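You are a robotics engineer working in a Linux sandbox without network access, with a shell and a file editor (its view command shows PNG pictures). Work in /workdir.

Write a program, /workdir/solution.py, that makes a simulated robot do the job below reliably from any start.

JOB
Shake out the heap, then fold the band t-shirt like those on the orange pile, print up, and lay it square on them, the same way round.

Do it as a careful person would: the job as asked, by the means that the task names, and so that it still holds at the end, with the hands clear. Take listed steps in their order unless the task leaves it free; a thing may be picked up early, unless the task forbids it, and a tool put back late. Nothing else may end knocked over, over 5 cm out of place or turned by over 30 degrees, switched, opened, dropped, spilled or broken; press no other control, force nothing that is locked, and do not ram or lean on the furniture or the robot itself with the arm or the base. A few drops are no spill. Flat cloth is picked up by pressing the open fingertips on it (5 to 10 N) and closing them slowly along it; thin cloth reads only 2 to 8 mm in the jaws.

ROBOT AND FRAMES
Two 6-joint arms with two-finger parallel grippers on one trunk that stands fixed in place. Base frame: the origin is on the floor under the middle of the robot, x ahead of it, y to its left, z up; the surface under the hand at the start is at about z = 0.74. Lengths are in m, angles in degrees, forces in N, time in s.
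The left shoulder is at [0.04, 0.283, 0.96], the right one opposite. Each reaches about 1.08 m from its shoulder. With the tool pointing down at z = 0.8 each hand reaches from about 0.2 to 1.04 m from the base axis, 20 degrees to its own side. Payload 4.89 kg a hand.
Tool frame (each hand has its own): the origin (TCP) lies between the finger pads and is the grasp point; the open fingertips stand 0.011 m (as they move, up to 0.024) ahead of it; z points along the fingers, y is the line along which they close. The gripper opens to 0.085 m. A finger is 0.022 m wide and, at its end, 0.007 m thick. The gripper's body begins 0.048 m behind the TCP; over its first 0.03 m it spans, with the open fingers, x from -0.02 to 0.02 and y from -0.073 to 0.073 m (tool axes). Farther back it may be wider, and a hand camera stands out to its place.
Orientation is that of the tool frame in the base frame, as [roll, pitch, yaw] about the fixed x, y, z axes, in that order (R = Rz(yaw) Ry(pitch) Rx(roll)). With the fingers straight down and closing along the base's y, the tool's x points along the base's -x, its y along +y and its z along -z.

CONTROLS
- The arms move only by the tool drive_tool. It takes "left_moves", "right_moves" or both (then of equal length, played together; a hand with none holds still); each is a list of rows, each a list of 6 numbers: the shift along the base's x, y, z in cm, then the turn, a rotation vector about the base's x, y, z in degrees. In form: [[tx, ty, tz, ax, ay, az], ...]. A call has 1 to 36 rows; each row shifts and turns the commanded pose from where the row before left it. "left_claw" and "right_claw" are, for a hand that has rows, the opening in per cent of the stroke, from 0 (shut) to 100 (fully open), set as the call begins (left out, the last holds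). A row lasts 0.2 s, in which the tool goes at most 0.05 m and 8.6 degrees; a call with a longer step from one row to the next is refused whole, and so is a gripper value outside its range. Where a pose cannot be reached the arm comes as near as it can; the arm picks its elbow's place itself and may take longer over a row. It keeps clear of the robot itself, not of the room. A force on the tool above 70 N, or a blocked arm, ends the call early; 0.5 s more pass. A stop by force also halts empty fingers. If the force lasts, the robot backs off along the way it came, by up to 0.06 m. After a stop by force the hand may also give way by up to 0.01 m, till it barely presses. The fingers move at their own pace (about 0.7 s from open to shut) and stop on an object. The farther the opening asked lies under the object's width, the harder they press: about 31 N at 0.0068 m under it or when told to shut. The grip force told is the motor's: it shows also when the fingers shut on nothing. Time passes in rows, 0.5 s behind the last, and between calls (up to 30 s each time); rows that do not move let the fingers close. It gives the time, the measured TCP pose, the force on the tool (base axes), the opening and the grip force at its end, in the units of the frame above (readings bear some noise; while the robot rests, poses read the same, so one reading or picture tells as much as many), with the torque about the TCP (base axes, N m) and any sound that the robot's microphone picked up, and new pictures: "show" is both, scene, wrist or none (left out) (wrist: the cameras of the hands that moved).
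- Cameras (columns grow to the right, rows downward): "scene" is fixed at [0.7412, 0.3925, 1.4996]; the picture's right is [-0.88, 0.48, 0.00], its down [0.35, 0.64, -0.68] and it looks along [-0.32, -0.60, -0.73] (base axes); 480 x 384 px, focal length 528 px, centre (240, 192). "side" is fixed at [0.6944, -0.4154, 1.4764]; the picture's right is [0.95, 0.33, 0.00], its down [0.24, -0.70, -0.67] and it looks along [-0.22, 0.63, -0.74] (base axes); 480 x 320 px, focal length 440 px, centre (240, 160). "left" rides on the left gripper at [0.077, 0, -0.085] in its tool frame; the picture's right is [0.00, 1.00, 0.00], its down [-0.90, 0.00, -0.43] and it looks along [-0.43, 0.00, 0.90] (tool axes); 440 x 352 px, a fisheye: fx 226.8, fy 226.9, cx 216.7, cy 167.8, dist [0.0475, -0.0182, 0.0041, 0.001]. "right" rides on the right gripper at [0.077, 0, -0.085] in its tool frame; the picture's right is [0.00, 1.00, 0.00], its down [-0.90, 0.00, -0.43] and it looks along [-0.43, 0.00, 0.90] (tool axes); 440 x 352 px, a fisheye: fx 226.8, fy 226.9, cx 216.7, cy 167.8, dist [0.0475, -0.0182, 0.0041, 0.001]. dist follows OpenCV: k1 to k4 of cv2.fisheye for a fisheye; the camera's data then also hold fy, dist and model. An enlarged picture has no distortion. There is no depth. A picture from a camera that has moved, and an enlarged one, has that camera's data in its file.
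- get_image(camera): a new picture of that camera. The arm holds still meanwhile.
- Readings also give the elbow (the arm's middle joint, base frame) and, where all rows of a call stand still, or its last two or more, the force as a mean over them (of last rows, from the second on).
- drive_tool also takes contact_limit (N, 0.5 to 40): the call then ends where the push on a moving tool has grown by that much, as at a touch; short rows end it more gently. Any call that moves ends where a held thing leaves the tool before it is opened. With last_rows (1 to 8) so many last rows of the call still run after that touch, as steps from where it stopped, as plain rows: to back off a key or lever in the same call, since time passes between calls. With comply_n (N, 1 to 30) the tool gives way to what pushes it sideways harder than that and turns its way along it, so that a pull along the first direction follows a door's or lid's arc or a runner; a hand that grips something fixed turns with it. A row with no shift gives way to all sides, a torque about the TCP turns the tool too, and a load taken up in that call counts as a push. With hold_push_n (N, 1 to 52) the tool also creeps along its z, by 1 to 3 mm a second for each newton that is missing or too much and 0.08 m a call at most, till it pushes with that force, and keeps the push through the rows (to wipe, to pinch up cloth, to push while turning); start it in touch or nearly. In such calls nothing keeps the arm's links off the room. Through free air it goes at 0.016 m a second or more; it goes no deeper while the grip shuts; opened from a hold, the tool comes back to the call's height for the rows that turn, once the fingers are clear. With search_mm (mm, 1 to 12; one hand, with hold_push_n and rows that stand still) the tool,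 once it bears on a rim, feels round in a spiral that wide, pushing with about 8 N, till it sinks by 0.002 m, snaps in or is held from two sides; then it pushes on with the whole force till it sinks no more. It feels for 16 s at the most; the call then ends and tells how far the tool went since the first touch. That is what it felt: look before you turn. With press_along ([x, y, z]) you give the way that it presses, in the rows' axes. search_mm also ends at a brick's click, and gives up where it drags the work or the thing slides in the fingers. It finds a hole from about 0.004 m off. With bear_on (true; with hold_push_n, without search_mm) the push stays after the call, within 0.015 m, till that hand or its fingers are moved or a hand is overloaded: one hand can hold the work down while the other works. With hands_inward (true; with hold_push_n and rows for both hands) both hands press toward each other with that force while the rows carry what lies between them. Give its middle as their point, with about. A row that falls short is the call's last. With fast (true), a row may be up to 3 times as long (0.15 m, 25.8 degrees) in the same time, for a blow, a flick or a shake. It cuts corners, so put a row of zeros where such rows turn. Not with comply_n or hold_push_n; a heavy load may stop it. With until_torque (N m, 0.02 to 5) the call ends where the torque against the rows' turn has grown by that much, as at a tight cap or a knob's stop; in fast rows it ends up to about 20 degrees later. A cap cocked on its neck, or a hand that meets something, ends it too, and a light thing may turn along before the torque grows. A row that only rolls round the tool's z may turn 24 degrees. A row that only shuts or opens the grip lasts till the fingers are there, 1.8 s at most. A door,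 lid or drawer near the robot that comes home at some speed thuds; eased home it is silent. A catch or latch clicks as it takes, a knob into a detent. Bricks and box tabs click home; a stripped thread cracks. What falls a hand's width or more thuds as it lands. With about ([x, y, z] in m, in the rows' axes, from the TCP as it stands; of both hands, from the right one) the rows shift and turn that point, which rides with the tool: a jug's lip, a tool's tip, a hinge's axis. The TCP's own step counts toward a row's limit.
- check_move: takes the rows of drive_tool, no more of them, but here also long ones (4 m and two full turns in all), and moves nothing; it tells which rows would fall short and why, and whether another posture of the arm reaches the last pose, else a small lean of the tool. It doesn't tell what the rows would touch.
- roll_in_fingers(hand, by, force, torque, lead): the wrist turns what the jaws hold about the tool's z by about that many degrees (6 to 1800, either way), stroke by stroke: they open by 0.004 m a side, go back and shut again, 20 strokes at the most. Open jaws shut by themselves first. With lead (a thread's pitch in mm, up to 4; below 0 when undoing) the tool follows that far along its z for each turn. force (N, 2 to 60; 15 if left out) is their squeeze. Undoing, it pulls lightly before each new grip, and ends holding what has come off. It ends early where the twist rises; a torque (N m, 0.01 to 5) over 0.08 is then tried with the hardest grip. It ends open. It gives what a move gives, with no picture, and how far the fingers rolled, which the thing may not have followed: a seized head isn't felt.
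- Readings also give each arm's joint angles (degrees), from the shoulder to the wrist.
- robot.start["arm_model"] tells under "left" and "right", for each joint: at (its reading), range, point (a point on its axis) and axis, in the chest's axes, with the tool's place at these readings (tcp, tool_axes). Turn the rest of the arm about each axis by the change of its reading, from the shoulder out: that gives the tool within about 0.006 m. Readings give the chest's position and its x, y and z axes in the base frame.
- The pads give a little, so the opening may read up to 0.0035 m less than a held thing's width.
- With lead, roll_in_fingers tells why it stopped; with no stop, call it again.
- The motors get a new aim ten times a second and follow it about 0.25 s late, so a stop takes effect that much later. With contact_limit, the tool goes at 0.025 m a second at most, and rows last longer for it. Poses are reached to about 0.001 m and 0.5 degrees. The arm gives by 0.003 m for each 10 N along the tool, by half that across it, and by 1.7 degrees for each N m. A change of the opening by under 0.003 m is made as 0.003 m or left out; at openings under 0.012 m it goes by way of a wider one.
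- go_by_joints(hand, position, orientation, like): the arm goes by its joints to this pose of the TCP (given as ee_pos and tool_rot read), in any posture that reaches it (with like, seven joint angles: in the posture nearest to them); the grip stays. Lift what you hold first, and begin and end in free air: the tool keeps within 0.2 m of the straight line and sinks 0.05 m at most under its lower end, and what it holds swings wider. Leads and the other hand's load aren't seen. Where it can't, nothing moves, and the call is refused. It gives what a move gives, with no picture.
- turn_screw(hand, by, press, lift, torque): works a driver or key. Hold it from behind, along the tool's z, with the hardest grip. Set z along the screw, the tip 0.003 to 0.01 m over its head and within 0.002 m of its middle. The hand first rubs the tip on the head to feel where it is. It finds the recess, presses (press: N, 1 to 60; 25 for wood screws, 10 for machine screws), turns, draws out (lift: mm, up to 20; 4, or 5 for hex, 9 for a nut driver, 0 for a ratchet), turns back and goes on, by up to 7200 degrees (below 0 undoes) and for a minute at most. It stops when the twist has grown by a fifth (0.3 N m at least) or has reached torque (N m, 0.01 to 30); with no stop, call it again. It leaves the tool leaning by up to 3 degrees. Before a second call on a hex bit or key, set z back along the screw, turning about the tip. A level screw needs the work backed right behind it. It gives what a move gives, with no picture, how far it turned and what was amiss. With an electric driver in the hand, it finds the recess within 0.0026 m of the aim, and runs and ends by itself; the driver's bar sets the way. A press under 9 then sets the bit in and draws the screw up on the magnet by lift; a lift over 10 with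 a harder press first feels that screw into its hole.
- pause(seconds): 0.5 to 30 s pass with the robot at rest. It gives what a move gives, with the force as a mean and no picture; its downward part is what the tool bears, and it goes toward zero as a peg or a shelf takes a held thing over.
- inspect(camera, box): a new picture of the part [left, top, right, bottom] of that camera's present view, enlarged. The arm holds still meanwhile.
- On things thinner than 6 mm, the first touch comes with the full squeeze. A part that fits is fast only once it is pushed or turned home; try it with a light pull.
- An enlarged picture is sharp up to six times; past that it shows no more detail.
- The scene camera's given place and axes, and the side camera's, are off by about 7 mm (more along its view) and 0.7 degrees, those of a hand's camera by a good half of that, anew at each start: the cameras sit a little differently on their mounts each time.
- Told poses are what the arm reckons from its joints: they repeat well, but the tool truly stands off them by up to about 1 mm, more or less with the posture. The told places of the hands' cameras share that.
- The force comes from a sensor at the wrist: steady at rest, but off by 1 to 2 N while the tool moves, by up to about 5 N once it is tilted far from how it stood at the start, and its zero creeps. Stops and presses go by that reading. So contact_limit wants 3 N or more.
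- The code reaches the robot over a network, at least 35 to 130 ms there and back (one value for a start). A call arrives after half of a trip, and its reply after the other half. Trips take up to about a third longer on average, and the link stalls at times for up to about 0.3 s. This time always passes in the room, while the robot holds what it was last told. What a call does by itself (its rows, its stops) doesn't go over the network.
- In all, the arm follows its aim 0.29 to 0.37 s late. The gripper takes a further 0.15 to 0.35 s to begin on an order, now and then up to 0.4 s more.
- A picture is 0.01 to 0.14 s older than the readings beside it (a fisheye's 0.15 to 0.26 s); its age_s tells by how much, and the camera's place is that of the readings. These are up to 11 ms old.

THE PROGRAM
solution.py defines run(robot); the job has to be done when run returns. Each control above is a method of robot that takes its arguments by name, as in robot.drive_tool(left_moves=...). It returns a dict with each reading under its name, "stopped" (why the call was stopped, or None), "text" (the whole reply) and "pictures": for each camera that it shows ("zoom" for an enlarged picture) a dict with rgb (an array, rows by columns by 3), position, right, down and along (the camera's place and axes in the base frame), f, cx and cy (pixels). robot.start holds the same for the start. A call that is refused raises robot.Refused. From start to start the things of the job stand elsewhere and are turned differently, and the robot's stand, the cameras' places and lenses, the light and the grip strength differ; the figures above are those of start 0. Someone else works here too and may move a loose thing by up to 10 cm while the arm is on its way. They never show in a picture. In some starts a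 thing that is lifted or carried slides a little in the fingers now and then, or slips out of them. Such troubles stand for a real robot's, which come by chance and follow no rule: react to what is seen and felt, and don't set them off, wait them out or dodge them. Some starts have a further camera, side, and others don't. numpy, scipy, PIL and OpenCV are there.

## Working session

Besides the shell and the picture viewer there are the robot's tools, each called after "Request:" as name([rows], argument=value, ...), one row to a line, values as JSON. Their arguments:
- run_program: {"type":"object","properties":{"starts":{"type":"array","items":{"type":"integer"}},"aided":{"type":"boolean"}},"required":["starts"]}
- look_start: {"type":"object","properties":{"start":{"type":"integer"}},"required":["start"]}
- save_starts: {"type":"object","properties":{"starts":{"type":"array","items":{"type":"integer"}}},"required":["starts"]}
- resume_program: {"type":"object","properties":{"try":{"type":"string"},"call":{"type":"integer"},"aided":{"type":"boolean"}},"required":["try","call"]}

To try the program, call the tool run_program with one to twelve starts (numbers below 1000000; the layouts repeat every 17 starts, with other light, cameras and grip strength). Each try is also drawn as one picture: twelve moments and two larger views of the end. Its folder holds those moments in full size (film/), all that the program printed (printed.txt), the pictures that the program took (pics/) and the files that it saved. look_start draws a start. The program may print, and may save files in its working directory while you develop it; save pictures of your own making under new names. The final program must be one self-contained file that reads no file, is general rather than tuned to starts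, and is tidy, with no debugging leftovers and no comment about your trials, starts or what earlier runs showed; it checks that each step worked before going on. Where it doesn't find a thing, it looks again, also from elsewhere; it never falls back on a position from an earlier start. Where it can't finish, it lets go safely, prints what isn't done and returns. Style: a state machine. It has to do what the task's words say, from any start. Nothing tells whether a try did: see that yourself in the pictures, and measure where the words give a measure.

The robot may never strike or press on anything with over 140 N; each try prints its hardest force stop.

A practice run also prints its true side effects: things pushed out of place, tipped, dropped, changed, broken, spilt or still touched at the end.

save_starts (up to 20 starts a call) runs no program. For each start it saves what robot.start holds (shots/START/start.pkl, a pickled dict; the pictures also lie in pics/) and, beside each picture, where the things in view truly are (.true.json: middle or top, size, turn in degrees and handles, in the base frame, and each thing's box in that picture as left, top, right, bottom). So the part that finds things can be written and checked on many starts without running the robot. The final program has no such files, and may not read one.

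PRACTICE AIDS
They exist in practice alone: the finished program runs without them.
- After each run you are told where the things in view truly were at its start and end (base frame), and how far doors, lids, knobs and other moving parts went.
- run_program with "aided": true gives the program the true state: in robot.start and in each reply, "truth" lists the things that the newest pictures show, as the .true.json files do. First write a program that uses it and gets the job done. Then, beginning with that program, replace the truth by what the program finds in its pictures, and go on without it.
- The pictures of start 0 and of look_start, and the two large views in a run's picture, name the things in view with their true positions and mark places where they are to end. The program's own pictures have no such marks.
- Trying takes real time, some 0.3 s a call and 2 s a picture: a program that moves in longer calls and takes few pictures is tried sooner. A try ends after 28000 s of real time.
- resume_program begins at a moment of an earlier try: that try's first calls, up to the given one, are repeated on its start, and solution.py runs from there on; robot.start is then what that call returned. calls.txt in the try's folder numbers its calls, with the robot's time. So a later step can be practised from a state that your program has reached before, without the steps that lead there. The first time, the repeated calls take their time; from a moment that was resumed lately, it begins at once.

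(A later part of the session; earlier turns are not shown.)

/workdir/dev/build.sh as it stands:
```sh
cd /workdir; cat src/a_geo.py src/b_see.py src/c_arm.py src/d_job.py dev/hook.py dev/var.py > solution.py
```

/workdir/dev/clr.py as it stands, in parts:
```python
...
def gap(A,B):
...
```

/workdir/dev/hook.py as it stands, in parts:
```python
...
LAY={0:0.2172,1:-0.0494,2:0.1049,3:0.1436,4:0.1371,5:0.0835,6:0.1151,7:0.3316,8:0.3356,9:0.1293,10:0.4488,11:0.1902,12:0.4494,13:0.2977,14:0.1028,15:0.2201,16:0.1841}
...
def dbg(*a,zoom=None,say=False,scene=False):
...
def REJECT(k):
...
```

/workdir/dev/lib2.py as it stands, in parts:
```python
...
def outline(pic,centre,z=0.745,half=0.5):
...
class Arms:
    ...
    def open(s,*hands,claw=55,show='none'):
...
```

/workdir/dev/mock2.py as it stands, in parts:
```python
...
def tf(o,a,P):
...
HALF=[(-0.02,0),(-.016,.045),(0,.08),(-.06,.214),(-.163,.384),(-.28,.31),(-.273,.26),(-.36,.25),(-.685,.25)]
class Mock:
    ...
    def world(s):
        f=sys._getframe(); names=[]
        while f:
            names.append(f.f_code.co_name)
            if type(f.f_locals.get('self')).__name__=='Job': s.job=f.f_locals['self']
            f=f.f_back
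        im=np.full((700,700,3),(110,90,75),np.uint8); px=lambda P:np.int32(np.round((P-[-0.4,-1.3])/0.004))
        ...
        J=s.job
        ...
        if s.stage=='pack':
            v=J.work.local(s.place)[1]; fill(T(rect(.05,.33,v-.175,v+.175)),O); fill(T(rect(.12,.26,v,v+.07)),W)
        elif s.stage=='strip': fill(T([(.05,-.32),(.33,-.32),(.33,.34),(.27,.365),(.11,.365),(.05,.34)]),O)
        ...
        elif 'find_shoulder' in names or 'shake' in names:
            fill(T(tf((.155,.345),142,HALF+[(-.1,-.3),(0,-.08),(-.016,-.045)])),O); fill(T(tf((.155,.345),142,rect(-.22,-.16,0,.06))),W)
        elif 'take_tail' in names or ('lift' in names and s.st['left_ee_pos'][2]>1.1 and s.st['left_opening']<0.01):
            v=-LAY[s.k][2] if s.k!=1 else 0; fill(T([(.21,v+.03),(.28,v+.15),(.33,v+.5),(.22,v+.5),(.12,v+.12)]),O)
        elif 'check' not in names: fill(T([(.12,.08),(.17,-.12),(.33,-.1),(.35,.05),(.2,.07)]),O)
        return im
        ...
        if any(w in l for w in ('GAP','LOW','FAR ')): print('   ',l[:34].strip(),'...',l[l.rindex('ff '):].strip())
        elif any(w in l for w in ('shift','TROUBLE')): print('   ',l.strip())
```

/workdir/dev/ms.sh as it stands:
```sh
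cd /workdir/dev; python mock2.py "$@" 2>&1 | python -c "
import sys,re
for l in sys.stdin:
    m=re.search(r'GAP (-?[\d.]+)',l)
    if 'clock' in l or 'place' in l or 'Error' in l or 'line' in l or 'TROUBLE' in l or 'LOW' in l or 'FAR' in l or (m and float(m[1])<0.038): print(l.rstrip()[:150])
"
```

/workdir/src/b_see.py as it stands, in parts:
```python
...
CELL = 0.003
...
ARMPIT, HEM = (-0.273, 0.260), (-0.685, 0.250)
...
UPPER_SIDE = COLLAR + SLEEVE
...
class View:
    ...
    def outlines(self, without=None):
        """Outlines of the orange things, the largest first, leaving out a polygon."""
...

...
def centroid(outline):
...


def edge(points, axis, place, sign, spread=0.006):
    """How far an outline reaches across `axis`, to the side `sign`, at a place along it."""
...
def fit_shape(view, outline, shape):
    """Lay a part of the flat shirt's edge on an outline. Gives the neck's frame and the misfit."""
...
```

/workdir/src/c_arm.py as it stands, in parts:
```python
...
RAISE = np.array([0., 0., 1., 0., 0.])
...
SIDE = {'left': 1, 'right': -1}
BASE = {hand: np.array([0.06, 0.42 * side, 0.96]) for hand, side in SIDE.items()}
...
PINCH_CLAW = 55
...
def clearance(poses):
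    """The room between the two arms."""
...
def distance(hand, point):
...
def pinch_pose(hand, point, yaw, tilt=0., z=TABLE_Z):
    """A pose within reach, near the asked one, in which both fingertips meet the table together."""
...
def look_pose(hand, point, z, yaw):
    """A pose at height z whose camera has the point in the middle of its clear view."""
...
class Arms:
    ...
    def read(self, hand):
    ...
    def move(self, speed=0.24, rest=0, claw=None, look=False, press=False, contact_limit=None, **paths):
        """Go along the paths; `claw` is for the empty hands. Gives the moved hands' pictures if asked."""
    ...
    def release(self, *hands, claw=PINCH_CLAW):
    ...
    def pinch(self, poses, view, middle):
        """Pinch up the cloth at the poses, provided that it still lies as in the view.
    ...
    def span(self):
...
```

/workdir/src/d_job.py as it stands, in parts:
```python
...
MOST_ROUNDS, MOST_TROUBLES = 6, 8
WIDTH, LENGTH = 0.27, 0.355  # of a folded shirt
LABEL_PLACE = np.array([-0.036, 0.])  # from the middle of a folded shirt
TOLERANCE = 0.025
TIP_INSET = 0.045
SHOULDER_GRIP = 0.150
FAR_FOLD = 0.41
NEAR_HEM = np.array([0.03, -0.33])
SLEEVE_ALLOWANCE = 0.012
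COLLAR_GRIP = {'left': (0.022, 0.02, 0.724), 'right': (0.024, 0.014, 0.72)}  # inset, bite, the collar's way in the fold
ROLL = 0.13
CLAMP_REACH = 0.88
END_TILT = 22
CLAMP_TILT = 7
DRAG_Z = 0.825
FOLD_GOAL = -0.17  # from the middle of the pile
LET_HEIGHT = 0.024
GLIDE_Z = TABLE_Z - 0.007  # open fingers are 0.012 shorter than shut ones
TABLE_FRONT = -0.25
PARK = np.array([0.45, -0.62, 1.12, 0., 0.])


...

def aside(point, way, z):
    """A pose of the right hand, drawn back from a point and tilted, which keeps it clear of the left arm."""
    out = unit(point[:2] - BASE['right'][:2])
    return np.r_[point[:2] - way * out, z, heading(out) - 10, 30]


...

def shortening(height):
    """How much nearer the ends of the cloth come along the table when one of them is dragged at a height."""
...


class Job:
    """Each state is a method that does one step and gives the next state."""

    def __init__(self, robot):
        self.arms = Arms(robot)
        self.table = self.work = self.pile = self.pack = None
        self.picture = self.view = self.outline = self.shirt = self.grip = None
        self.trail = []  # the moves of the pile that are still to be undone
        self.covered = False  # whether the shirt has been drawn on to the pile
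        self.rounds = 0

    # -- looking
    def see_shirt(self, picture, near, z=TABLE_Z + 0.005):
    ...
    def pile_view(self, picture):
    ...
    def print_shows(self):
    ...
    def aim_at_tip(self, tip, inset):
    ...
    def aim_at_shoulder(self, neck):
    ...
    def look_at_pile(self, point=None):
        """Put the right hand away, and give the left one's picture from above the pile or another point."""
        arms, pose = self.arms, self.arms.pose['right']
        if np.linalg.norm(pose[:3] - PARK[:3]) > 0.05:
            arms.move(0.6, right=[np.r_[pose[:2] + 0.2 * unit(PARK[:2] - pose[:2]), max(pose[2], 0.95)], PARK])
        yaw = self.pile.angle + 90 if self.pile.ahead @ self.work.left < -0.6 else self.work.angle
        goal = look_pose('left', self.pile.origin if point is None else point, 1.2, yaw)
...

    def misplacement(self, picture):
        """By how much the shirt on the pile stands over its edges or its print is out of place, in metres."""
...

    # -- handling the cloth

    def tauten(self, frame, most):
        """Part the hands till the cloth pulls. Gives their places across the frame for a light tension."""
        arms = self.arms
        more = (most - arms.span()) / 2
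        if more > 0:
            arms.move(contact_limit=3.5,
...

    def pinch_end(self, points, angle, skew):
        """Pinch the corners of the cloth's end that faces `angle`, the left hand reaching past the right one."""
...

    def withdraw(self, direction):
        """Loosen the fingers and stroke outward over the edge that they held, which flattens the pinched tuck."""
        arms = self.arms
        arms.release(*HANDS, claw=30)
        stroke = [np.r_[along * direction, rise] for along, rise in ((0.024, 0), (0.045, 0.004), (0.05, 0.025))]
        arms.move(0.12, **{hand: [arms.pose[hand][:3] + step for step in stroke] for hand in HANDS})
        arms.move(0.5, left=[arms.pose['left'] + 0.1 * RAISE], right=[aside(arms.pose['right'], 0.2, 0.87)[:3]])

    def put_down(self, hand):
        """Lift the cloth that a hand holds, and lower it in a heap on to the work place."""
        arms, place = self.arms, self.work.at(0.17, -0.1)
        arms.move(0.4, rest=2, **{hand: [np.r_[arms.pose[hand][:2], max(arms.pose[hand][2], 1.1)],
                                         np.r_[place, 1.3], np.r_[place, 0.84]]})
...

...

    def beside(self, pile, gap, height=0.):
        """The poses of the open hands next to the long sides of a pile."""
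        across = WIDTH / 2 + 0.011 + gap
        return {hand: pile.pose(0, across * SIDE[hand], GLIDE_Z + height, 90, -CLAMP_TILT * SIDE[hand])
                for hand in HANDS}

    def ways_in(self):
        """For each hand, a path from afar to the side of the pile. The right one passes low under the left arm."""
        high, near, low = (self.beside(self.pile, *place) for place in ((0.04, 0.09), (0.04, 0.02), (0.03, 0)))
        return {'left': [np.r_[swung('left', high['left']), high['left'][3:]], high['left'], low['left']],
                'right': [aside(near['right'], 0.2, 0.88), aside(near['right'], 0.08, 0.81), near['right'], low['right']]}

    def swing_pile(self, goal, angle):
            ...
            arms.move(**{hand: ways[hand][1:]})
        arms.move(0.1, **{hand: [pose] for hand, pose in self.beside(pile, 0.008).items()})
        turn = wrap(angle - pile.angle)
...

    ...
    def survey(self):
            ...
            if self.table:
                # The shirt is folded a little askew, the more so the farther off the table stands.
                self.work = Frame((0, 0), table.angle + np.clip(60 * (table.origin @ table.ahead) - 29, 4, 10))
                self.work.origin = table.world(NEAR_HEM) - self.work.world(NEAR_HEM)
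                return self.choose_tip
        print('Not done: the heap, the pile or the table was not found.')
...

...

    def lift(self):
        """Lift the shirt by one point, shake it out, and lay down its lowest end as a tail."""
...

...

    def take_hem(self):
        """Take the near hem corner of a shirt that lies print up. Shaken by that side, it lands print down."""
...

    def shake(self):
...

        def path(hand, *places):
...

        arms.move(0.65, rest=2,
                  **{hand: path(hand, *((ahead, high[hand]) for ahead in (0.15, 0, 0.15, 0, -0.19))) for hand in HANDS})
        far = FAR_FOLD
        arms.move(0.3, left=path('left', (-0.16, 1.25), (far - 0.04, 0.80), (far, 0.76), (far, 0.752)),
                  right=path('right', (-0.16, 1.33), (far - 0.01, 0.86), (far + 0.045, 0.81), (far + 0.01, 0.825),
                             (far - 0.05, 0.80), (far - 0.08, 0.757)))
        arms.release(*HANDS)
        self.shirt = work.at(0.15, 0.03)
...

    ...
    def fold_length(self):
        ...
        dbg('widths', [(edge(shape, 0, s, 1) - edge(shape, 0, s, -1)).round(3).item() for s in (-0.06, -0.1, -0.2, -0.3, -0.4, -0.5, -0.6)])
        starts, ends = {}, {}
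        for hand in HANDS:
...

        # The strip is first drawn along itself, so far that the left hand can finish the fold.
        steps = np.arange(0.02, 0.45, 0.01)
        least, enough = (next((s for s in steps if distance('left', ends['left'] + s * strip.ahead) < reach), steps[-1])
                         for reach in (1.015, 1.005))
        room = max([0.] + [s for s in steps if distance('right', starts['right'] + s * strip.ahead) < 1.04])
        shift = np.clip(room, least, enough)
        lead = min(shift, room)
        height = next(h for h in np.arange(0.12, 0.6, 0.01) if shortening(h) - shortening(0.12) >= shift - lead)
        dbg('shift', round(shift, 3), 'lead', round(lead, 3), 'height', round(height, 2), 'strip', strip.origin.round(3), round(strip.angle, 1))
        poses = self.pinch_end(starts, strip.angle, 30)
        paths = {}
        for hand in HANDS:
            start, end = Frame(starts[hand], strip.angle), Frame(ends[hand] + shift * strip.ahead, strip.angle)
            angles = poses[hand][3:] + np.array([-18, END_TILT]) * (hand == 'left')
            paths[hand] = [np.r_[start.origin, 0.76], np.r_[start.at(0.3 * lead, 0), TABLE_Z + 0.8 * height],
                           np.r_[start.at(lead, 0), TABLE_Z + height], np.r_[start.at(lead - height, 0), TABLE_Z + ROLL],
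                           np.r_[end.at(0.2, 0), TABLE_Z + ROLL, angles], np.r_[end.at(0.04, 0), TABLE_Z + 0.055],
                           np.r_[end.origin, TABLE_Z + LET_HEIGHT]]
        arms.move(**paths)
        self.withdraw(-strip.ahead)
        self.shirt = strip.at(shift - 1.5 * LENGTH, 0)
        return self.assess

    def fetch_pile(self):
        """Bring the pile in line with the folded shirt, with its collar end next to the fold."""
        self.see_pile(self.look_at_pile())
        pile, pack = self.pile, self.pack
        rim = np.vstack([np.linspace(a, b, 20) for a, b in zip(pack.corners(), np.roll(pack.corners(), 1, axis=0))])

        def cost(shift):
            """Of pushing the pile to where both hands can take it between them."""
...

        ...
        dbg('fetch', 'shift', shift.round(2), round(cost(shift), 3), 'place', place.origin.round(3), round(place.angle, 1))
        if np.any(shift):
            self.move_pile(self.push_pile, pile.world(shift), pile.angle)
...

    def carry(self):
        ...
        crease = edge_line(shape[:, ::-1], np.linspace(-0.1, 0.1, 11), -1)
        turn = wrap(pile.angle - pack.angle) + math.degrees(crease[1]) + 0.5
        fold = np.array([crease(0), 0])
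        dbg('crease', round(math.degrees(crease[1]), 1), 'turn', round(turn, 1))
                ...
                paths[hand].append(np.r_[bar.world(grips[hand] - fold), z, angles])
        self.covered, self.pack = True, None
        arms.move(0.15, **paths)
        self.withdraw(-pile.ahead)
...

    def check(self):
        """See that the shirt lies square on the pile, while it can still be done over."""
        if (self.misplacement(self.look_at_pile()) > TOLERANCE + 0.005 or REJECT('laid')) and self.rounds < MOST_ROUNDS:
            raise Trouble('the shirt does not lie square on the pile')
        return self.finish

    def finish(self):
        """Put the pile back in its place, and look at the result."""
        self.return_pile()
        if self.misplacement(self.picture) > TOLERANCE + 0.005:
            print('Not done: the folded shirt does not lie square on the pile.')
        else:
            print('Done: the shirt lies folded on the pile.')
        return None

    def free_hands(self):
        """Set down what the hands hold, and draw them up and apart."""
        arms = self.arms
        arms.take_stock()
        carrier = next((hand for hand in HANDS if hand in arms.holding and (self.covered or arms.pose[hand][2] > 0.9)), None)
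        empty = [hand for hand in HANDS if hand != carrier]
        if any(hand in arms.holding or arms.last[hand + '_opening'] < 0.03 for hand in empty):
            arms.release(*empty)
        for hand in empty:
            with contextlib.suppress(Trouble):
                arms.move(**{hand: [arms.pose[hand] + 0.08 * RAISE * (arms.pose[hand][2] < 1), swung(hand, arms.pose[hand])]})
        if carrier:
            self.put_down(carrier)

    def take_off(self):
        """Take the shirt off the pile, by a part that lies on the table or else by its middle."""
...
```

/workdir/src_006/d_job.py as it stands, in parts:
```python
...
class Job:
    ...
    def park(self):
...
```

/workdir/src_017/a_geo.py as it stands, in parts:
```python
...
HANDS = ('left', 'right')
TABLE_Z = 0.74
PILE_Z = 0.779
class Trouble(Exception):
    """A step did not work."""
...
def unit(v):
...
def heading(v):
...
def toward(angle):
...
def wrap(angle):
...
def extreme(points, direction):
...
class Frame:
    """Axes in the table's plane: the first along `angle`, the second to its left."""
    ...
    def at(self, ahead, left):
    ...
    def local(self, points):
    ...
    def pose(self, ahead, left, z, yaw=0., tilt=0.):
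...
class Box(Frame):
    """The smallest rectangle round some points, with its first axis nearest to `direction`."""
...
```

```bash
cd /workdir; cp -r src src_018; python - <<'E'
import re
p='src/d_job.py'; s=open(p).read()
def rep(a,b,n=1):
    global s
    assert s.count(a)==n,(s.count(a),a)
    s=s.replace(a,b)
rep("NEAR_HEM = np.array([0.03, -0.33])\n","")
rep("PARK = np.array([0.45, -0.62, 1.12, 0., 0.])\n","")
rep("(0.022, 0.02, 0.724), 'right': (0.024, 0.014, 0.72)","(0.022, 0.02, 0.728), 'right': (0.024, 0.014, 0.714)")
rep("FOLD_GOAL = -0.17  # from the middle of the pile\n","FOLD_GOAL = -0.172  # from the middle of the pile\nDRIFT = 2.0  # degrees by which the dragged shirt swings round\n")
rep('''def shortening(height):''','''def gap(pile, points):
    """How far the nearest of some points is from a pile."""
    return np.max(abs(pile.local(points)) - (LENGTH / 2, WIDTH / 2), axis=-1).min()


def shortening(height):''')
rep("        self.table = self.work = self.pile = self.pack = None\n","        self.table = self.work = self.park = self.pile = self.pack = None\n")
rep("        self.rounds = 0\n","        self.hold = 0.  # where along the pile the hands take it between them\n        self.rounds = self.nudges = 0\n")
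rep('''        if np.linalg.norm(pose[:3] - PARK[:3]) > 0.05:
            arms.move(0.6, right=[np.r_[pose[:2] + 0.2 * unit(PARK[:2] - pose[:2]), max(pose[2], 0.95)], PARK])
''','''        if np.linalg.norm(pose[:3] - self.park[:3]) > 0.05:
            arms.move(0.6, right=[np.r_[pose[:2] + 0.2 * unit(self.park[:2] - pose[:2]), max(pose[2], 0.95)], self.park])
''')
# result
a=s.index("    def misplacement("); b=s.index("    # -- handling the cloth")
s=s[:a]+'''    def see_result(self, picture):
        """By how much the shirt on the pile stands over its edges or its print is out of place, in metres."""
        pile = self.pile
        self.view = view = self.pile_view(picture)
        self.outline = min(view.outlines(), key=lambda o: np.linalg.norm(centroid(o) - pile.origin), default=None)
        label = [] if self.outline is None else view.label(self.outline)
        if len(label) * CELL ** 2 < 0.005:
            return math.inf
        over = np.max(abs(pile.local(self.outline)) - (LENGTH / 2, WIDTH / 2), axis=0)
        shift = abs(pile.local(label.mean(axis=0)) - LABEL_PLACE)
        dbg('laid', 'over', over.round(3), 'label', (pile.local(label.mean(axis=0)) - LABEL_PLACE).round(3), round(wrap(Box(label, pile.ahead).angle - pile.angle), 1), zoom='left')
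        return max(*over, *shift)

'''+s[b:]
rep('''    def withdraw(self, direction):
        """Loosen the fingers and stroke outward over the edge that they held, which flattens the pinched tuck."""
        arms = self.arms
        arms.release(*HANDS, claw=30)
        stroke = [np.r_[along * direction, rise] for along, rise in ((0.024, 0), (0.045, 0.004), (0.05, 0.025))]
        arms.move(0.12, **{hand: [arms.pose[hand][:3] + step for step in stroke] for hand in HANDS})
        arms.move(0.5, left=[arms.pose['left'] + 0.1 * RAISE], right=[aside(arms.pose['right'], 0.2, 0.87)[:3]])
''','''    def withdraw(self, direction, hands=HANDS):
        """Loosen the fingers and stroke outward over the edge that they held, which flattens the pinched tuck."""
        arms = self.arms
        arms.release(*hands, claw=30)
        stroke = [np.r_[along * direction, rise] for along, rise in ((0.024, 0), (0.045, 0.004), (0.05, 0.025))]
        arms.move(0.12, **{hand: [arms.pose[hand][:3] + step for step in stroke] for hand in hands})
        away = {'left': arms.pose['left'] + 0.1 * RAISE, 'right': aside(arms.pose['right'], 0.2, 0.87)[:3]}
        arms.move(0.5, **{hand: [away[hand]] for hand in hands})
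''')
rep('''        arms, place = self.arms, self.work.at(0.17, -0.1)
''','''        arms = self.arms
        place = next(p for p in (self.work.at(0.17, left) for left in np.arange(-0.1, 1, 0.02)) if distance('left', p) < 0.9)
''')
rep('''    def beside(self, pile, gap, height=0.):
        """The poses of the open hands next to the long sides of a pile."""
        across = WIDTH / 2 + 0.011 + gap
        return {hand: pile.pose(0, across * SIDE[hand], GLIDE_Z + height, 90, -CLAMP_TILT * SIDE[hand])
                for hand in HANDS}

''','')
rep('''def shortening(height):''','''def beside(pile, hold, room=0., height=0.):
    """The poses of the open hands next to the long sides of a pile, at a place along it."""
    across = WIDTH / 2 + 0.011 + room
    return {hand: pile.pose(hold, across * SIDE[hand], GLIDE_Z + height, 90, -CLAMP_TILT * SIDE[hand]) for hand in HANDS}


def strain(pile, hold):
    """By how much the arms would be too stretched or too near each other when they hold a pile between them."""
    poses = beside(pile, hold)
    return sum(max(0, distance(hand, poses[hand]) - CLAMP_REACH) for hand in HANDS) + max(0, 0.05 - clearance(poses))


def shortening(height):''')
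rep("(self.beside(self.pile, *place) for place","(beside(self.pile, self.hold, *place) for place")
rep("self.beside(pile, 0.008).items()","beside(pile, self.hold, 0.008).items()")
rep('''                # The shirt is folded a little askew, the more so the farther off the table stands.
                self.work = Frame((0, 0), table.angle + np.clip(60 * (table.origin @ table.ahead) - 29, 4, 10))
                self.work.origin = table.world(NEAR_HEM) - self.work.world(NEAR_HEM)
''','''                # The shirt is folded askew, the more so the farther off or turned away the table stands.
                skew = np.clip(60 * (table.origin @ table.ahead) - 29, 4, 10) - 0.47 * min(table.angle, 0)
                self.work = Frame(table.at(-0.0057 * min(skew, 10), 0.003 * max(skew - 11, -1)), table.angle + skew)
                self.park = np.r_[BASE['right'][:2] + 0.44 * toward(0.8 * table.angle - 27), 1.12, table.angle, 0]
''')
a=s.index("    def lift(self):"); b=s.index("    def take_hem(self):")
s=s[:a]+'''    def lane(self):
        """A frame along the table, as near the robot's middle as lets both hands reach the shirt trailed out in it."""
        table = self.table
        middle = table.at(0, table.local((0, 0))[1] - 0.06)
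        for size in np.arange(0, 0.4, 0.01):
            for angle in range(90, 271, 15):
                lane = Frame(middle + size * toward(table.angle + angle), table.angle)
                if (distance('left', lane.at(0.14, 0)) < 0.84 and distance('left', lane.at(0.31, 0.6)) < 0.94
                        and distance('right', lane.at(0.14, 0)) > 0.38 and distance('right', lane.at(0.38, 0.23)) < 1.035):
                    dbg('lane', table.local(lane.origin).round(2), size, angle)
                    return lane
        raise Trouble('the table is out of reach')

    def lift(self):
        """Lift the shirt by one point, shake it out, and lay down its lowest end as a tail."""
        if self.rounds >= MOST_ROUNDS:
            return self.give_up
        arms, lane = self.arms, self.lane()
        point, yaw = self.grip
        azimuth = heading(point - BASE['left'][:2])
        arms.move(0.6, right=[self.park])
        arms.pinch({'left': pinch_pose('left', point, azimuth + wrap(2 * (yaw - azimuth)) / 2)}, self.view, self.shirt)
        self.rounds += 1
        self.pack = None
        top, swing = lane.pose(0.14, 0, 1.55, -45), lane.pose(0.14, 0.18, 1.55, -45)
        arms.move(0.45, left=[np.r_[point, 1.0], top])
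        arms.move(0.5, rest=4, left=[swing, top] * 2)
        watch = lane.pose(0.15, 0.02, 1.12, 90, -10)
        for lower in (0, 0.25):
            pictures = arms.move(0.4, look=True, claw=100, right=[0.7 * self.park + 0.3 * watch, watch],
                                 left=[lane.pose(0.18, 0.12, 1.47 - lower, -55), lane.pose(0.31, 0.6, 1.15 - lower, -90)])
            with contextlib.suppress(Trouble):
                self.see_shirt(pictures['right'], lane.at(0.2, 0.25))
                if np.max((arms.pose['left'][:2] - self.outline) @ lane.left) > 0.25:
                    return self.take_tail
            arms.move(0.5, left=[lane.pose(0.31, 0.5, 1.35, -90)], right=[self.park])
            arms.move(0.4, rest=3, left=[lane.pose(0.18, 0.05, 1.35, -55)])
        raise Trouble('the shirt did not fall open')

    def take_tail(self):
        """Take the tail's tip, spread the shirt between the hands and lay it down, clear of the pile."""
        arms, table = self.arms, self.table
        held = arms.pose['left']
        tail = self.outline[(held[:2] - self.outline) @ table.left > 0.25]
        tip = tail[np.argmax(np.linalg.norm(tail - held[:2], axis=1))]
        inward = unit(held[:2] - tip)
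        arms.pinch({'right': pinch_pose('right', tip + 0.02 * inward, heading(inward))}, self.view, held[:2])
        places = [Frame(self.work.at(0.02, left), self.work.angle) for left in np.arange(0.12, -0.01, -0.01)]
        place = next((p for p in places if gap(self.pile, p.world([(0.4, 0.37), (0.15, 0.25)])) > 0.05), places[-1])
        dbg('spread', self.work.local(place.origin).round(2))
        half = (arms.span() + 0.05) / 2
        arms.move(0.4, left=[held + 0.05 * RAISE, place.pose(0.1, half, 1.28, -90)],
                  right=[arms.pose['right'] + 0.16 * RAISE, place.pose(0.1, -half, 1.28, 90)])
        left, right = self.tauten(place, 0.86)
        arms.move(0.35,
                  left=[place.pose(*p, -90) for p in ((0.05, left, 1.2), (0.3, left, 1.0), (0.36, left - 0.07, 0.82))],
                  right=[place.pose(*p, 90) for p in ((0.05, right, 1.2), (0.32, right, 0.96), (0.41, right + 0.05, 0.78))])
        arms.release('left')
        self.shirt = place.at(0.22, 0.03)
        return self.find_shoulder

    def find_shoulder(self):
        """Go on if a shoulder lies free and the hem corner below it is held; else lift the shirt by another point."""
        arms, work = self.arms, self.work
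        pictures = arms.move(0.55, rest=1, claw=100, look=True, left=[
            np.r_[arms.pose['left'][:2] + 0.04 * work.left, 0.95], look_pose('left', self.shirt, 1.17, work.angle - 25)])
        self.see_shirt(pictures['left'], self.shirt)
        neck, misfit = fit_shape(self.view, self.outline, UPPER_SIDE)
        held = arms.pose['right'][:2]
        dbg('diag', 1, round(misfit, 4), self.print_shows(), neck.angle, neck.local(held).round(3))
        if misfit < 0.008 and np.linalg.norm(neck.local(held) - HEM) < 0.22:
            self.aim_at_shoulder(neck)
            return self.shake
        self.aim_at_tip(extreme(self.outline, -work.ahead), 0.03)
        arms.release('right')
        arms.move(0.5, right=[arms.pose['right'] + 0.15 * RAISE])
        return self.lift

'''+s[b:]
rep('''        arms.move(0.65, rest=2,
                  **{hand: path(hand, *((ahead, high[hand]) for ahead in (0.15, 0, 0.15, 0, -0.19))) for hand in HANDS})
        far = FAR_FOLD
        arms.move(0.3, left=path('left', (-0.16, 1.25), (far - 0.04, 0.80), (far, 0.76), (far, 0.752)),
                  right=path('right', (-0.16, 1.33), (far - 0.01, 0.86), (far + 0.045, 0.81), (far + 0.01, 0.825),
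                             (far - 0.05, 0.80), (far - 0.08, 0.757)))
''','''        # The right hand draws back only as far as keeps the cloth off its own arm.
        short = max(0, work.local(BASE['right'][:2])[0] + 0.45)
        shakes = {hand: path(hand, *((ahead, high[hand]) for ahead in (0.15, 0, 0.15, 0, -0.19))) for hand in HANDS}
        shakes['right'][-1][:2] += short * work.ahead + short ** 2 * work.left
        arms.move(0.65, rest=2, **shakes)
        far = FAR_FOLD
        hem = path('right', (short - 0.16, 1.33 - 0.5 * short), (far - 0.01, 0.86), (far + 0.045, 0.81), (far + 0.01, 0.825),
                   (far - 0.05, 0.80), (far - 0.08, 0.757))
        hem[0][:2] += short ** 2 * work.left
        arms.move(0.3, left=path('left', (-0.16, 1.25), (far - 0.04, 0.80), (far, 0.76), (far, 0.752)), right=hem)
''')
a=s.index("        def cost(shift):"); b=s.index("        if np.any(shift):")
s=s[:a]+'''        def overhangs(place):
            return self.table.local(place.origin)[0] < TABLE_FRONT + 0.11

        def cost(plan):
            """Of pushing the pile to where both hands can take it between them."""
            shift, hold = plan
            moved = Frame(pile.world(shift), pile.angle)
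            blocked = np.any(shift) and (gap(moved, rim) < 0.07 or overhangs(moved))
            return 100 * blocked + 30 * strain(moved, hold) + np.linalg.norm(shift) + abs(shift).min() - 3 * hold

        def suits(place, reach):
            return (np.linalg.norm(rim - place.origin, axis=1).min() > 0.24 and not overhangs(place)
                    and distance('right', place.at(0.01 - LENGTH / 2, -0.11)) < reach
                    and strain(place, self.hold) < reach - 0.98)

        shifts = [size * toward(-90 + slant) for size in np.arange(0.04, 0.4, 0.02) for slant in (0, -12, 12, -24, 24)]
        shift, self.hold = min(((s, hold) for s in [np.zeros(2)] + shifts for hold in (0, -0.04, -0.08)), key=cost)
        ends = [Frame(pack.at(-pack.length / 2, 0) - travel * toward(pack.angle + slant), pack.angle + 0.82 * slant)
                for slant in range(0, 33, 4) for travel in np.arange(0.38, 0.5, 0.005)]
        places = [Frame(end.at(LENGTH / 2, 0), end.angle) for end in ends]
        place = next((place for reach in (1., 1.02, 1.04) for place in places if suits(place, reach)), None)
        if place is None:
            raise Trouble('there is no place where both hands reach over the pile')
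        dbg('fetch', 'shift', shift.round(2), 'hold', self.hold, round(cost((shift, self.hold)), 3), 'place', place.origin.round(3), round(place.angle, 1), 'pack', round(pack.angle, 1), 'strain', round(strain(place, self.hold), 3))
'''+s[b:]
rep('''        turn = wrap(pile.angle - pack.angle) + math.degrees(crease[1]) + 0.5
''','''        turn = wrap(pile.angle - pack.angle) + 0.5 * math.degrees(crease[1])
        turn += DRIFT - np.clip(turn / 4, -2, 2)
''')
rep("        self.covered, self.pack = True, None\n","        self.covered, self.pack, self.nudges = True, None, 0\n        self.width = edge(shape, 0, 0.08, 1) - edge(shape, 0, 0.08, -1)\n")
rep("        self.hold = 0.","        self.width = WIDTH  # of the folded shirt\n        self.hold = 0.")
a=s.index("    def check(self):"); b=s.index("    def finish(self):")
s=s[:a]+'''    def check(self):
        """See that the shirt lies square on the pile, while it can still be put right or done over."""
        error = self.see_result(self.look_at_pile())
        dbg('skew', error < math.inf and round(self.skew(), 3), round(self.width, 3))
        if error < 0.06 and abs(self.skew()) > NUDGE and self.nudges < 2:
            return self.square_up
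        if (error > TOLERANCE + 0.005 or REJECT('laid')) and self.rounds < MOST_ROUNDS:
            raise Trouble('the shirt does not lie square on the pile')
        return self.finish

    def skew(self):
        """How far to the pile's left the shirt lies near its collar end."""
        shape = self.pile.local(self.outline)
        sides = {side: side * np.mean([edge(shape, 0, along, side) for along in (0.06, 0.08, 0.1)]) for side in (1, -1)}
        dbg('sides', round(sides[1], 3), round(sides[-1], 3))
        side = max(sides, key=sides.get)
        return side * max(0., sides[side] - self.width / 2)

    def square_up(self):
        """Draw the shirt's collar end sideways, by the edge that lies too far in."""
        arms, pile, skew = self.arms, self.pile, self.skew()
        self.nudges += 1
        outward = -np.sign(skew) * pile.left
        point = pile.at(0.07, skew) + (self.width / 2 - 0.016) * outward
        arms.pinch({'left': pinch_pose('left', point, pile.angle, z=PILE_Z + 0.003)}, self.view, pile.origin)
        arms.move(0.08, left=[np.r_[point + way * outward, PILE_Z + LET_HEIGHT] for way in (0, abs(skew) - NUDGE_LESS)])
        self.withdraw(outward, ['left'])
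        return self.check

'''+s[b:]
rep("self.misplacement(self.picture)","self.see_result(self.picture)")
rep("TOLERANCE = 0.025\n","TOLERANCE = 0.025\nNUDGE, NUDGE_LESS = 0.016, 0.015\n")
open(p,'w').write(s)
E
grep -n 'PARK\|misplacement' src/*.py
cd dev; python - <<'E'
s=open('mock2.py').read()
s=s.replace("""            fill(T(tf((.155,.345),142,HALF+[(-.1,-.3),(0,-.08),(-.016,-.045)])),O); fill(T(tf((.155,.345),142,rect(-.22,-.16,0,.06))),W)""",
"""            if 'find_shoulder' in names and not hasattr(s,'dl'): s.dl=J.work.local(J.shirt)[1]-0.15
            T=J.work.world; fill(T(tf((.19,.355+s.dl),130,HALF+[(-.1,-.3),(0,-.08),(-.016,-.045)])),O); fill(T(tf((.19,.355+s.dl),130,rect(-.22,-.16,0,.06))),W)""")
s=s.replace("""v=-LAY[s.k][2] if s.k!=1 else 0; fill(T([(.21,v+.03),(.28,v+.15),(.33,v+.5),(.22,v+.5),(.12,v+.12)]),O)""",
"""fill(tf(s.st['left_ee_pos'][:2],s.T[1],[(-.03,-.44),(.02,-.35),(.03,-.1),(-.08,-.1),(-.1,-.35)]),O)""")
s=s.replace("v=J.work.local(s.place)[1]; fill(T(rect(.05,.33,v-.175,v+.175)),O); fill(T(rect(.12,.26,v,v+.07)),W)","v=J.work.local(s.place)[1]; fill(T(rect(.05,.33,v-.175,v+.175)),O); fill(T(rect(.12,.26,v,v+.07)),W)")
s=s.replace("('shift','TROUBLE')","('shift','TROUBLE','lane','spread')")
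open('mock2.py','w').write(s)
E
sed -i "s/'clock' in l or 'place' in l/'clock' in l or 'place' in l or 'lane' in l or 'spread' in l or 'shift' in l/" ms.sh; cd ..; sh dev/build.sh; sh dev/ms.sh 1 16 0 5 6 12
```

```text
fetch_pile: there is no place where both hands reach over the pile
fetch_pile: there is no place where both hands reach over the pile
fetch_pile: there is no place where both hands reach over the pile
fetch_pile: there is no place where both hands reach over the pile
fetch_pile: there is no place where both hands reach over the pile
fetch_pile: there is no place where both hands reach over the pile
fetch_pile: there is no place where both hands reach over the pile
fetch_pile: there is no place where both hands reach over the pile
fetch_pile: there is no place where both hands reach over the pile
1 clock 191.5 cpu 4.0
    * lane [-0.32  0.12] 0.37 150
    * spread [0.02 0.  ]
    * shift 0.39 lead 0.39 height 0.12 strip [ 0.68 -0.03] 70.2
    [40] fold_length n27 clk 77.4 (+6. ... ff 20 GAP 0.003 (1, 4)
    [41] fold_length/withdraw/release/ ... ff 0 GAP 0.034 (3, 5)
    [42] fold_length/withdraw n3 clk 7 ... ff 0 GAP 0.024 (3, 5)
    * TROUBLE fetch_pile there is no place where both hands reach over the pile
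    * TROUBLE fetch_pile there is no place where both hands reach over the pile
    * TROUBLE fetch_pile there is no place where both hands reach over the pile
    * TROUBLE fetch_pile there is no place where both hands reach over the pile
    * TROUBLE fetch_pile there is no place where both hands reach over the pile
    * TROUBLE fetch_pile there is no place where both hands reach over the pile
    * TROUBLE fetch_pile there is no place where both hands reach over the pile
    * TROUBLE fetch_pile there is no place where both hands reach over the pile
    * TROUBLE fetch_pile there is no place where both hands reach over the pile
16 clock 161.3 cpu 1.6
    * lane [-0.1   0.05] 0.1 195
    * spread [0.02 0.1 ]
    * shift 0.29 lead 0.29 height 0.12 strip [0.712 0.25 ] 99.4
    * fetch shift [0. 0.] hold -0.08 0.24 place [0.561 0.404] -61.2 pack -80.9 strain 0.018
    [55] fetch_pile/move_pile/swing_pi ... ff 0 GAP 0.037 (0, 3)
    [56] fetch_pile/move_pile/swing_pi ... ff 0 GAP 0.030 (0, 4)
    [57] fetch_pile/move_pile/swing_pi ... ff 0 GAP 0.005 (0, 4)
    [75] finish/return_pile/swing_pile ... ff 0 GAP 0.013 (0, 4)
    [76] finish/return_pile/swing_pile ... ff 0 GAP 0.014 (0, 4)
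    [77] finish/return_pile/swing_pile ... ff 0 GAP 0.026 (0, 4)
0 clock 171.0 cpu 1.6
    * lane [ 0.   -0.01] 0.0 90
    * spread [0.02 0.12]
    * shift 0.05 lead 0.05 height 0.12 strip [0.582 0.326] 93.7
    * fetch shift [ 0.   -0.08] hold 0 0.08 place [0.585 0.259] -86.0 pack -86.0 strain 0
5 clock 153.7 cpu 1.5
    * lane [0.   0.13] 0.0 90
    * spread [0.02 0.08]
    * shift 0.24 lead 0.24 height 0.12 strip [0.641 0.187] 94.1
    * fetch shift [0. 0.] hold 0 0.0 place [0.632 0.311] -86.0 pack -86.0 strain 0
    [73] finish/return_pile/swing_pile ... ff 0 GAP 0.034 (0, 4)
6 clock 174.6 cpu 1.6
    * lane [-0.02  0.07] 0.02 210
    * spread [0.02 0.12]
    * shift 0.25 lead 0.25 height 0.12 strip [0.691 0.231] 94.3
    * fetch shift [ 0.   -0.14] hold 0 0.14 place [0.6   0.357] -72.6 pack -85.7 strain 0
12 clock 171.9 cpu 1.6
    * lane [ 0.   -0.16] 0.0 90
    * spread [0.02 0.12]
    * shift 0.02 lead 0.02 height 0.12 strip [0.641 0.474] 94.0
    * fetch shift [ 0.   -0.16] hold 0 0.16 place [0.565 0.37 ] -72.4 pack -85.6 strain 0
    [78] finish/return_pile/swing_pile ... ff 0 GAP 0.034 (0, 4)
```

```bash
cd /workdir; python - <<'E'
p='src/d_job.py'; s=open(p).read()
def rep(a,b,n=1):
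    global s
    assert s.count(a)==n,(s.count(a),a)
    s=s.replace(a,b)
rep("COLLAR_GRIP = {'left': (0.022, 0.02, 0.728), 'right': (0.024, 0.014, 0.714)}  # inset, bite, the collar's way in the fold",
    "FAR_GRIP, NEAR_GRIP = (0.022, 0.02, 0.728), (0.024, 0.014, 0.714)  # inset, bite, the collar's way in the fold")
rep('''def aside(point, way, z):
    """A pose of the right hand, drawn back from a point and tilted, which keeps it clear of the left arm."""
    out = unit(point[:2] - BASE['right'][:2])
    return np.r_[point[:2] - way * out, z, heading(out) - 10, 30]
''','''def aside(hand, point, way, z):
    """A pose drawn back from a point and tilted, which keeps a hand clear of the other arm above it."""
    out = unit(point[:2] - BASE[hand][:2])
    return np.r_[point[:2] - way * out, z, heading(out) + 10 * SIDE[hand], 30]
''')
a=s.index("    def pinch_end("); b=s.index("    def put_down(")
s=s[:a]+'''    def pinch_end(self, points, angle, skew, far='left', near='right'):
        """Pinch the corners of the cloth's end that faces `angle`, the far hand reaching past the near one."""
        poses = {far: pinch_pose(far, points[far], angle - 90, 0, TABLE_Z + 0.001),
                 near: pinch_pose(near, points[near], angle - 90 - skew * SIDE[near], 30, TABLE_Z + 0.001)}
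        self.arms.move(0.45, claw=PINCH_CLAW, **{far: [poses[far] + 0.2 * RAISE], near: [aside(near, poses[near], 0.17, 0.88)]})
        self.arms.pinch(poses, self.view, self.shirt)
        return poses

    def withdraw(self, direction, far='left', near='right'):
        """Loosen the fingers and stroke outward over the edge that they held, which flattens the pinched tuck."""
        arms = self.arms
        hands = list(arms.holding)
        arms.release(*hands, claw=30)
        stroke = [np.r_[along * direction, rise] for along, rise in ((0.024, 0), (0.045, 0.004), (0.05, 0.025))]
        arms.move(0.12, **{hand: [arms.pose[hand][:3] + step for step in stroke] for hand in hands})
        away = {far: arms.pose[far] + 0.1 * RAISE, near: aside(near, arms.pose[near], 0.2, 0.87)[:3]}
        arms.move(0.5, **{hand: [away[hand]] for hand in hands})

'''+s[b:]
rep("self.withdraw(outward, ['left'])","self.withdraw(outward)")
rep("""                'right': [aside(near['right'], 0.2, 0.88), aside(near['right'], 0.08, 0.81), near['right'], low['right']]}""",
"""                'right': [aside('right', near['right'], 0.2, 0.88), aside('right', near['right'], 0.08, 0.81),
                          near['right'], low['right']]}""")
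a=s.index("        starts, ends = {}, {}"); b=s.index("        self.shirt = strip.at(shift - 1.5")
s=s[:a]+'''        steps = np.arange(0.02, 0.45, 0.01)
        for far, near in (HANDS, HANDS[::-1]):
            starts, ends = {}, {}
            for hand, side, (inset, bite, way) in ((far, -1, FAR_GRIP), (near, 1, NEAR_GRIP)):
                across = edge(shape, 0, -0.07, side) - inset * side
                along = edge(shape, 1, across, 1) - bite
                starts[hand] = strip.at(along, across)
                ends[hand] = strip.at(-way - along, across + 0.003 * side)
            # The strip is first drawn along itself, so far that the left hand can finish the fold.
            shift = next((s for s in steps if distance('left', ends['left'] + s * strip.ahead) < 1.005), steps[-1])
            if shift < LONGEST_DRAW:
                break
        dbg('shift', far, round(shift, 3), 'strip', strip.origin.round(3), round(strip.angle, 1), 'right', distance('right', starts['right'] + shift * strip.ahead).round(3))
        poses = self.pinch_end(starts, strip.angle, 30, far, near)
        angles = {'left': (poses['left'][3] - 18, max(poses['left'][4], END_TILT)),
                  'right': poses['right'][3:] if near == 'right' else (strip.angle - 90, 0)}
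        paths = {}
        for hand in HANDS:
            start, end = Frame(starts[hand], strip.angle), Frame(ends[hand] + shift * strip.ahead, strip.angle)
            paths[hand] = [np.r_[start.origin, 0.76], np.r_[start.at(0.3 * shift, 0), TABLE_Z + 0.096],
                           np.r_[start.at(shift, 0), TABLE_Z + 0.12], np.r_[start.at(shift - 0.12, 0), TABLE_Z + ROLL],
                           np.r_[end.at(0.2, 0), TABLE_Z + ROLL, angles[hand]], np.r_[end.at(0.04, 0), TABLE_Z + 0.055],
                           np.r_[end.origin, TABLE_Z + LET_HEIGHT]]
        arms.move(**paths)
        self.withdraw(-strip.ahead, far, near)
'''+s[b:]
a=s.index("def shortening(height):"); b=s.index("class Job:")
s=s[:a]+s[b:]
rep("ROLL = 0.13\n","ROLL = 0.13\nLONGEST_DRAW = 0.265\n")
open(p,'w').write(s)
E
sh dev/build.sh; sh dev/ms.sh 1 16 0 2 3 4 5 6 7 8 9 10 11 12 13 14 15
```

```text
1 clock 175.1 cpu 1.7
    * lane [-0.32  0.12] 0.37 150
    * spread [0.02 0.  ]
    * shift right 0.11 strip [ 0.68 -0.03] 70.2 right 0.866
    [40] fold_length n22 clk 76.4 (+5. ... ff 20 GAP 0.023 (4, 0)
    [41] fold_length/withdraw/release/ ... ff 0 GAP 0.023 (4, 0)
    [42] fold_length/withdraw n3 clk 7 ... ff 0 GAP 0.003 (4, 0)
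    [43] fold_length/withdraw n3 clk 8 ... ff 0 GAP -0.027 (4, 0)
    [44] assess/look n10 clk 82.8 (+2. ... ff 0 GAP -0.009 (4, 0)
    * fetch shift [-0.04 -0.09] hold 0 0.141 place [ 0.683 -0.005] -109.3 pack -109.3 strain 0.02
    [57] fetch_pile/move_pile/swing_pi ... ff 0 GAP 0.018 (0, 3) FAR 0.828
    [58] fetch_pile/move_pile/swing_pi ... ff 0 GAP 0.024 (0, 4) FAR 0.811
    [64] carry/pinch_end/pinch n2 clk ... ff 0 GAP 0.037 (3, 5)
    [68] carry n19 clk 131.3 (+4.5) re ... ff 20 GAP 0.007 (3, 5)
    [69] carry/withdraw/release/claws ... ff 0 GAP 0.007 (3, 5)
    [70] carry/withdraw n3 clk 133.5 ( ... ff 0 GAP 0.004 (3, 5)
    [78] finish/return_pile/swing_pile ... ff 0 GAP 0.016 (0, 4)
    [79] finish/return_pile/swing_pile ... ff 0 GAP 0.025 (0, 4)
    [80] finish/return_pile/swing_pile ... ff 0 GAP 0.033 (0, 4)
16 clock 180.8 cpu 1.6
    * lane [-0.1   0.05] 0.1 195
    * spread [0.02 0.1 ]
    * shift right 0.09 strip [0.712 0.25 ] 99.4 right 1.064
    [39] fold_length/pinch_end/pinch n ... ff 0 GAP 0.002 (5, 3)
    [40] fold_length/pinch_end/pinch n ... ff 0 GAP 0.002 (5, 3) LOW 0.774
    [41] fold_length/pinch_end/pinch/c ... ff 20 GAP 0.002 (5, 3) LOW 0.774
    [43] fold_length n23 clk 81.8 (+5. ... ff 20 GAP -0.002 (6, 3)
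    [45] fold_length/withdraw n3 clk 8 ... ff 0 GAP 0.033 (4, 0)
    [46] fold_length/withdraw n3 clk 8 ... ff 0 GAP 0.021 (4, 0)
    * fetch shift [-0.03 -0.07] hold 0 0.113 place [0.716 0.224] -80.9 pack -80.9 strain 0
    [61] fetch_pile/move_pile/swing_pi ... ff 0 GAP 0.025 (0, 4)
    [81] finish/return_pile/swing_pile ... ff 0 GAP 0.021 (0, 4)
    [82] finish/return_pile/swing_pile ... ff 0 GAP 0.036 (0, 4)
0 clock 171.0 cpu 1.5
    * lane [ 0.   -0.01] 0.0 90
    * spread [0.02 0.12]
    * shift left 0.05 strip [0.582 0.326] 93.7 right 0.862
    * fetch shift [ 0.   -0.08] hold 0 0.08 place [0.585 0.259] -86.0 pack -86.0 strain 0
2 clock 195.5 cpu 2.0
    * lane [0.   0.08] 0.0 90
    * spread [0.02 0.12]
    * shift left 0.19 strip [0.641 0.23 ] 93.9 right 0.922
    * fetch shift [ 0.   -0.04] hold 0 0.04 place [0.633 0.303] -85.8 pack -85.8 strain 0
    [91] finish/return_pile/swing_pile ... ff 0 GAP 0.035 (0, 4)
3 clock 172.9 cpu 1.6
    * lane [-0.03  0.04] 0.03 180
    * spread [0.02 0.12]
    * shift left 0.21 strip [0.693 0.278] 94.5 right 1.003
    * fetch shift [-0.01 -0.06] hold 0 0.079 place [0.604 0.364] -72.4 pack -85.6 strain 0
4 clock 173.4 cpu 1.7
    * lane [0.   0.04] 0.0 90
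    * spread [0.02 0.12]
    * shift left 0.09 strip [0.581 0.276] 93.9 right 0.852
    * fetch shift [ 0.   -0.04] hold 0 0.04 place [0.581 0.252] -86.0 pack -86.0 strain 0
5 clock 153.7 cpu 1.5
    * lane [0.   0.13] 0.0 90
    * spread [0.02 0.08]
    * shift left 0.24 strip [0.641 0.187] 94.1 right 0.926
    * fetch shift [0. 0.] hold 0 0.0 place [0.632 0.311] -86.0 pack -86.0 strain 0
    [73] finish/return_pile/swing_pile ... ff 0 GAP 0.034 (0, 4)
6 clock 174.6 cpu 1.7
    * lane [-0.02  0.07] 0.02 210
    * spread [0.02 0.12]
    * shift left 0.25 strip [0.691 0.231] 94.3 right 0.997
    * fetch shift [ 0.   -0.14] hold 0 0.14 place [0.6   0.357] -72.6 pack -85.7 strain 0
7 clock 173.2 cpu 1.6
    * lane [ 0.   -0.11] 0.0 90
    * spread [0.02 0.12]
    * shift left 0.02 strip [0.594 0.422] 93.7 right 0.924
    * fetch shift [ 0.   -0.18] hold 0 0.18 place [0.597 0.327] -86.0 pack -86.0 strain 0
    [59] fetch_pile/move_pile/swing_pi ... ff 0 GAP 0.036 (0, 4)
    [78] finish/return_pile/swing_pile ... ff 0 GAP 0.035 (0, 4)
8 clock 174.2 cpu 1.5
    * lane [ 0.   -0.06] 0.0 90
    * spread [0.02 0.12]
    * shift left 0.05 strip [0.641 0.376] 94.0 right 0.932
    * fetch shift [ 0.   -0.18] hold 0 0.18 place [0.625 0.309] -82.7 pack -86.0 strain 0
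    [78] finish/return_pile/swing_pile ... ff 0 GAP 0.037 (0, 4)
9 clock 176.8 cpu 1.6
    * lane [0.   0.03] 0.0 90
    * spread [0.02 0.12]
    * shift left 0.1 strip [0.593 0.283] 94.1 right 0.868
    * fetch shift [ 0.   -0.12] hold 0 0.12 place [0.593 0.267] -86.0 pack -86.0 strain 0
10 clock 177.8 cpu 1.6
    * lane [ 0.   -0.12] 0.0 90
    * spread [0.02 0.12]
    * shift left 0.02 strip [0.649 0.435] 94.1 right 0.963
    * fetch shift [-0.05 -0.22] hold 0 0.266 place [0.617 0.338] -79.4 pack -86.0 strain 0
11 clock 170.9 cpu 1.5
    * lane [-0.02 -0.02] 0.02 210
    * spread [0.02 0.1 ]
    * shift left 0.16 strip [0.691 0.326] 94.3 right 1.004
    * fetch shift [ 0.   -0.06] hold 0 0.06 place [0.61  0.363] -72.9 pack -86.1 strain 0
12 clock 171.9 cpu 1.6
    * lane [ 0.   -0.16] 0.0 90
    * spread [0.02 0.12]
    * shift left 0.02 strip [0.641 0.474] 94.0 right 0.992
    * fetch shift [ 0.   -0.16] hold 0 0.16 place [0.565 0.37 ] -72.4 pack -85.6 strain 0
    [78] finish/return_pile/swing_pile ... ff 0 GAP 0.034 (0, 4)
13 clock 175.8 cpu 1.6
    * lane [ 0.   -0.12] 0.0 90
    * spread [0.02 0.12]
    * shift left 0.02 strip [0.593 0.436] 94.1 right 0.937
    [40] fold_length n20 clk 74.8 (+4. ... ff 20 GAP 0.037 (0, 4)
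    * fetch shift [ 0.   -0.22] hold 0 0.22 place [0.581 0.337] -82.7 pack -86.0 strain 0
    [59] fetch_pile/move_pile/swing_pi ... ff 0 GAP 0.033 (0, 4)
    [77] finish/return_pile/swing_pile ... ff 0 GAP 0.037 (0, 4)
    [78] finish/return_pile/swing_pile ... ff 0 GAP 0.031 (0, 4)
14 clock 156.2 cpu 1.5
    * lane [0.   0.13] 0.0 90
    * spread [0.02 0.12]
    * shift left 0.24 strip [0.641 0.186] 94.2 right 0.924
    * fetch shift [0. 0.] hold 0 0.0 place [0.632 0.311] -86.0 pack -86.0 strain 0
    [73] finish/return_pile/swing_pile ... ff 0 GAP 0.034 (0, 4)
15 clock 176.9 cpu 1.6
    * lane [0.   0.03] 0.0 90
    * spread [0.02 0.12]
    * shift left 0.1 strip [0.593 0.282] 94.1 right 0.867
    * fetch shift [ 0.   -0.14] hold 0 0.14 place [0.593 0.268] -86.0 pack -86.0 strain 0
```

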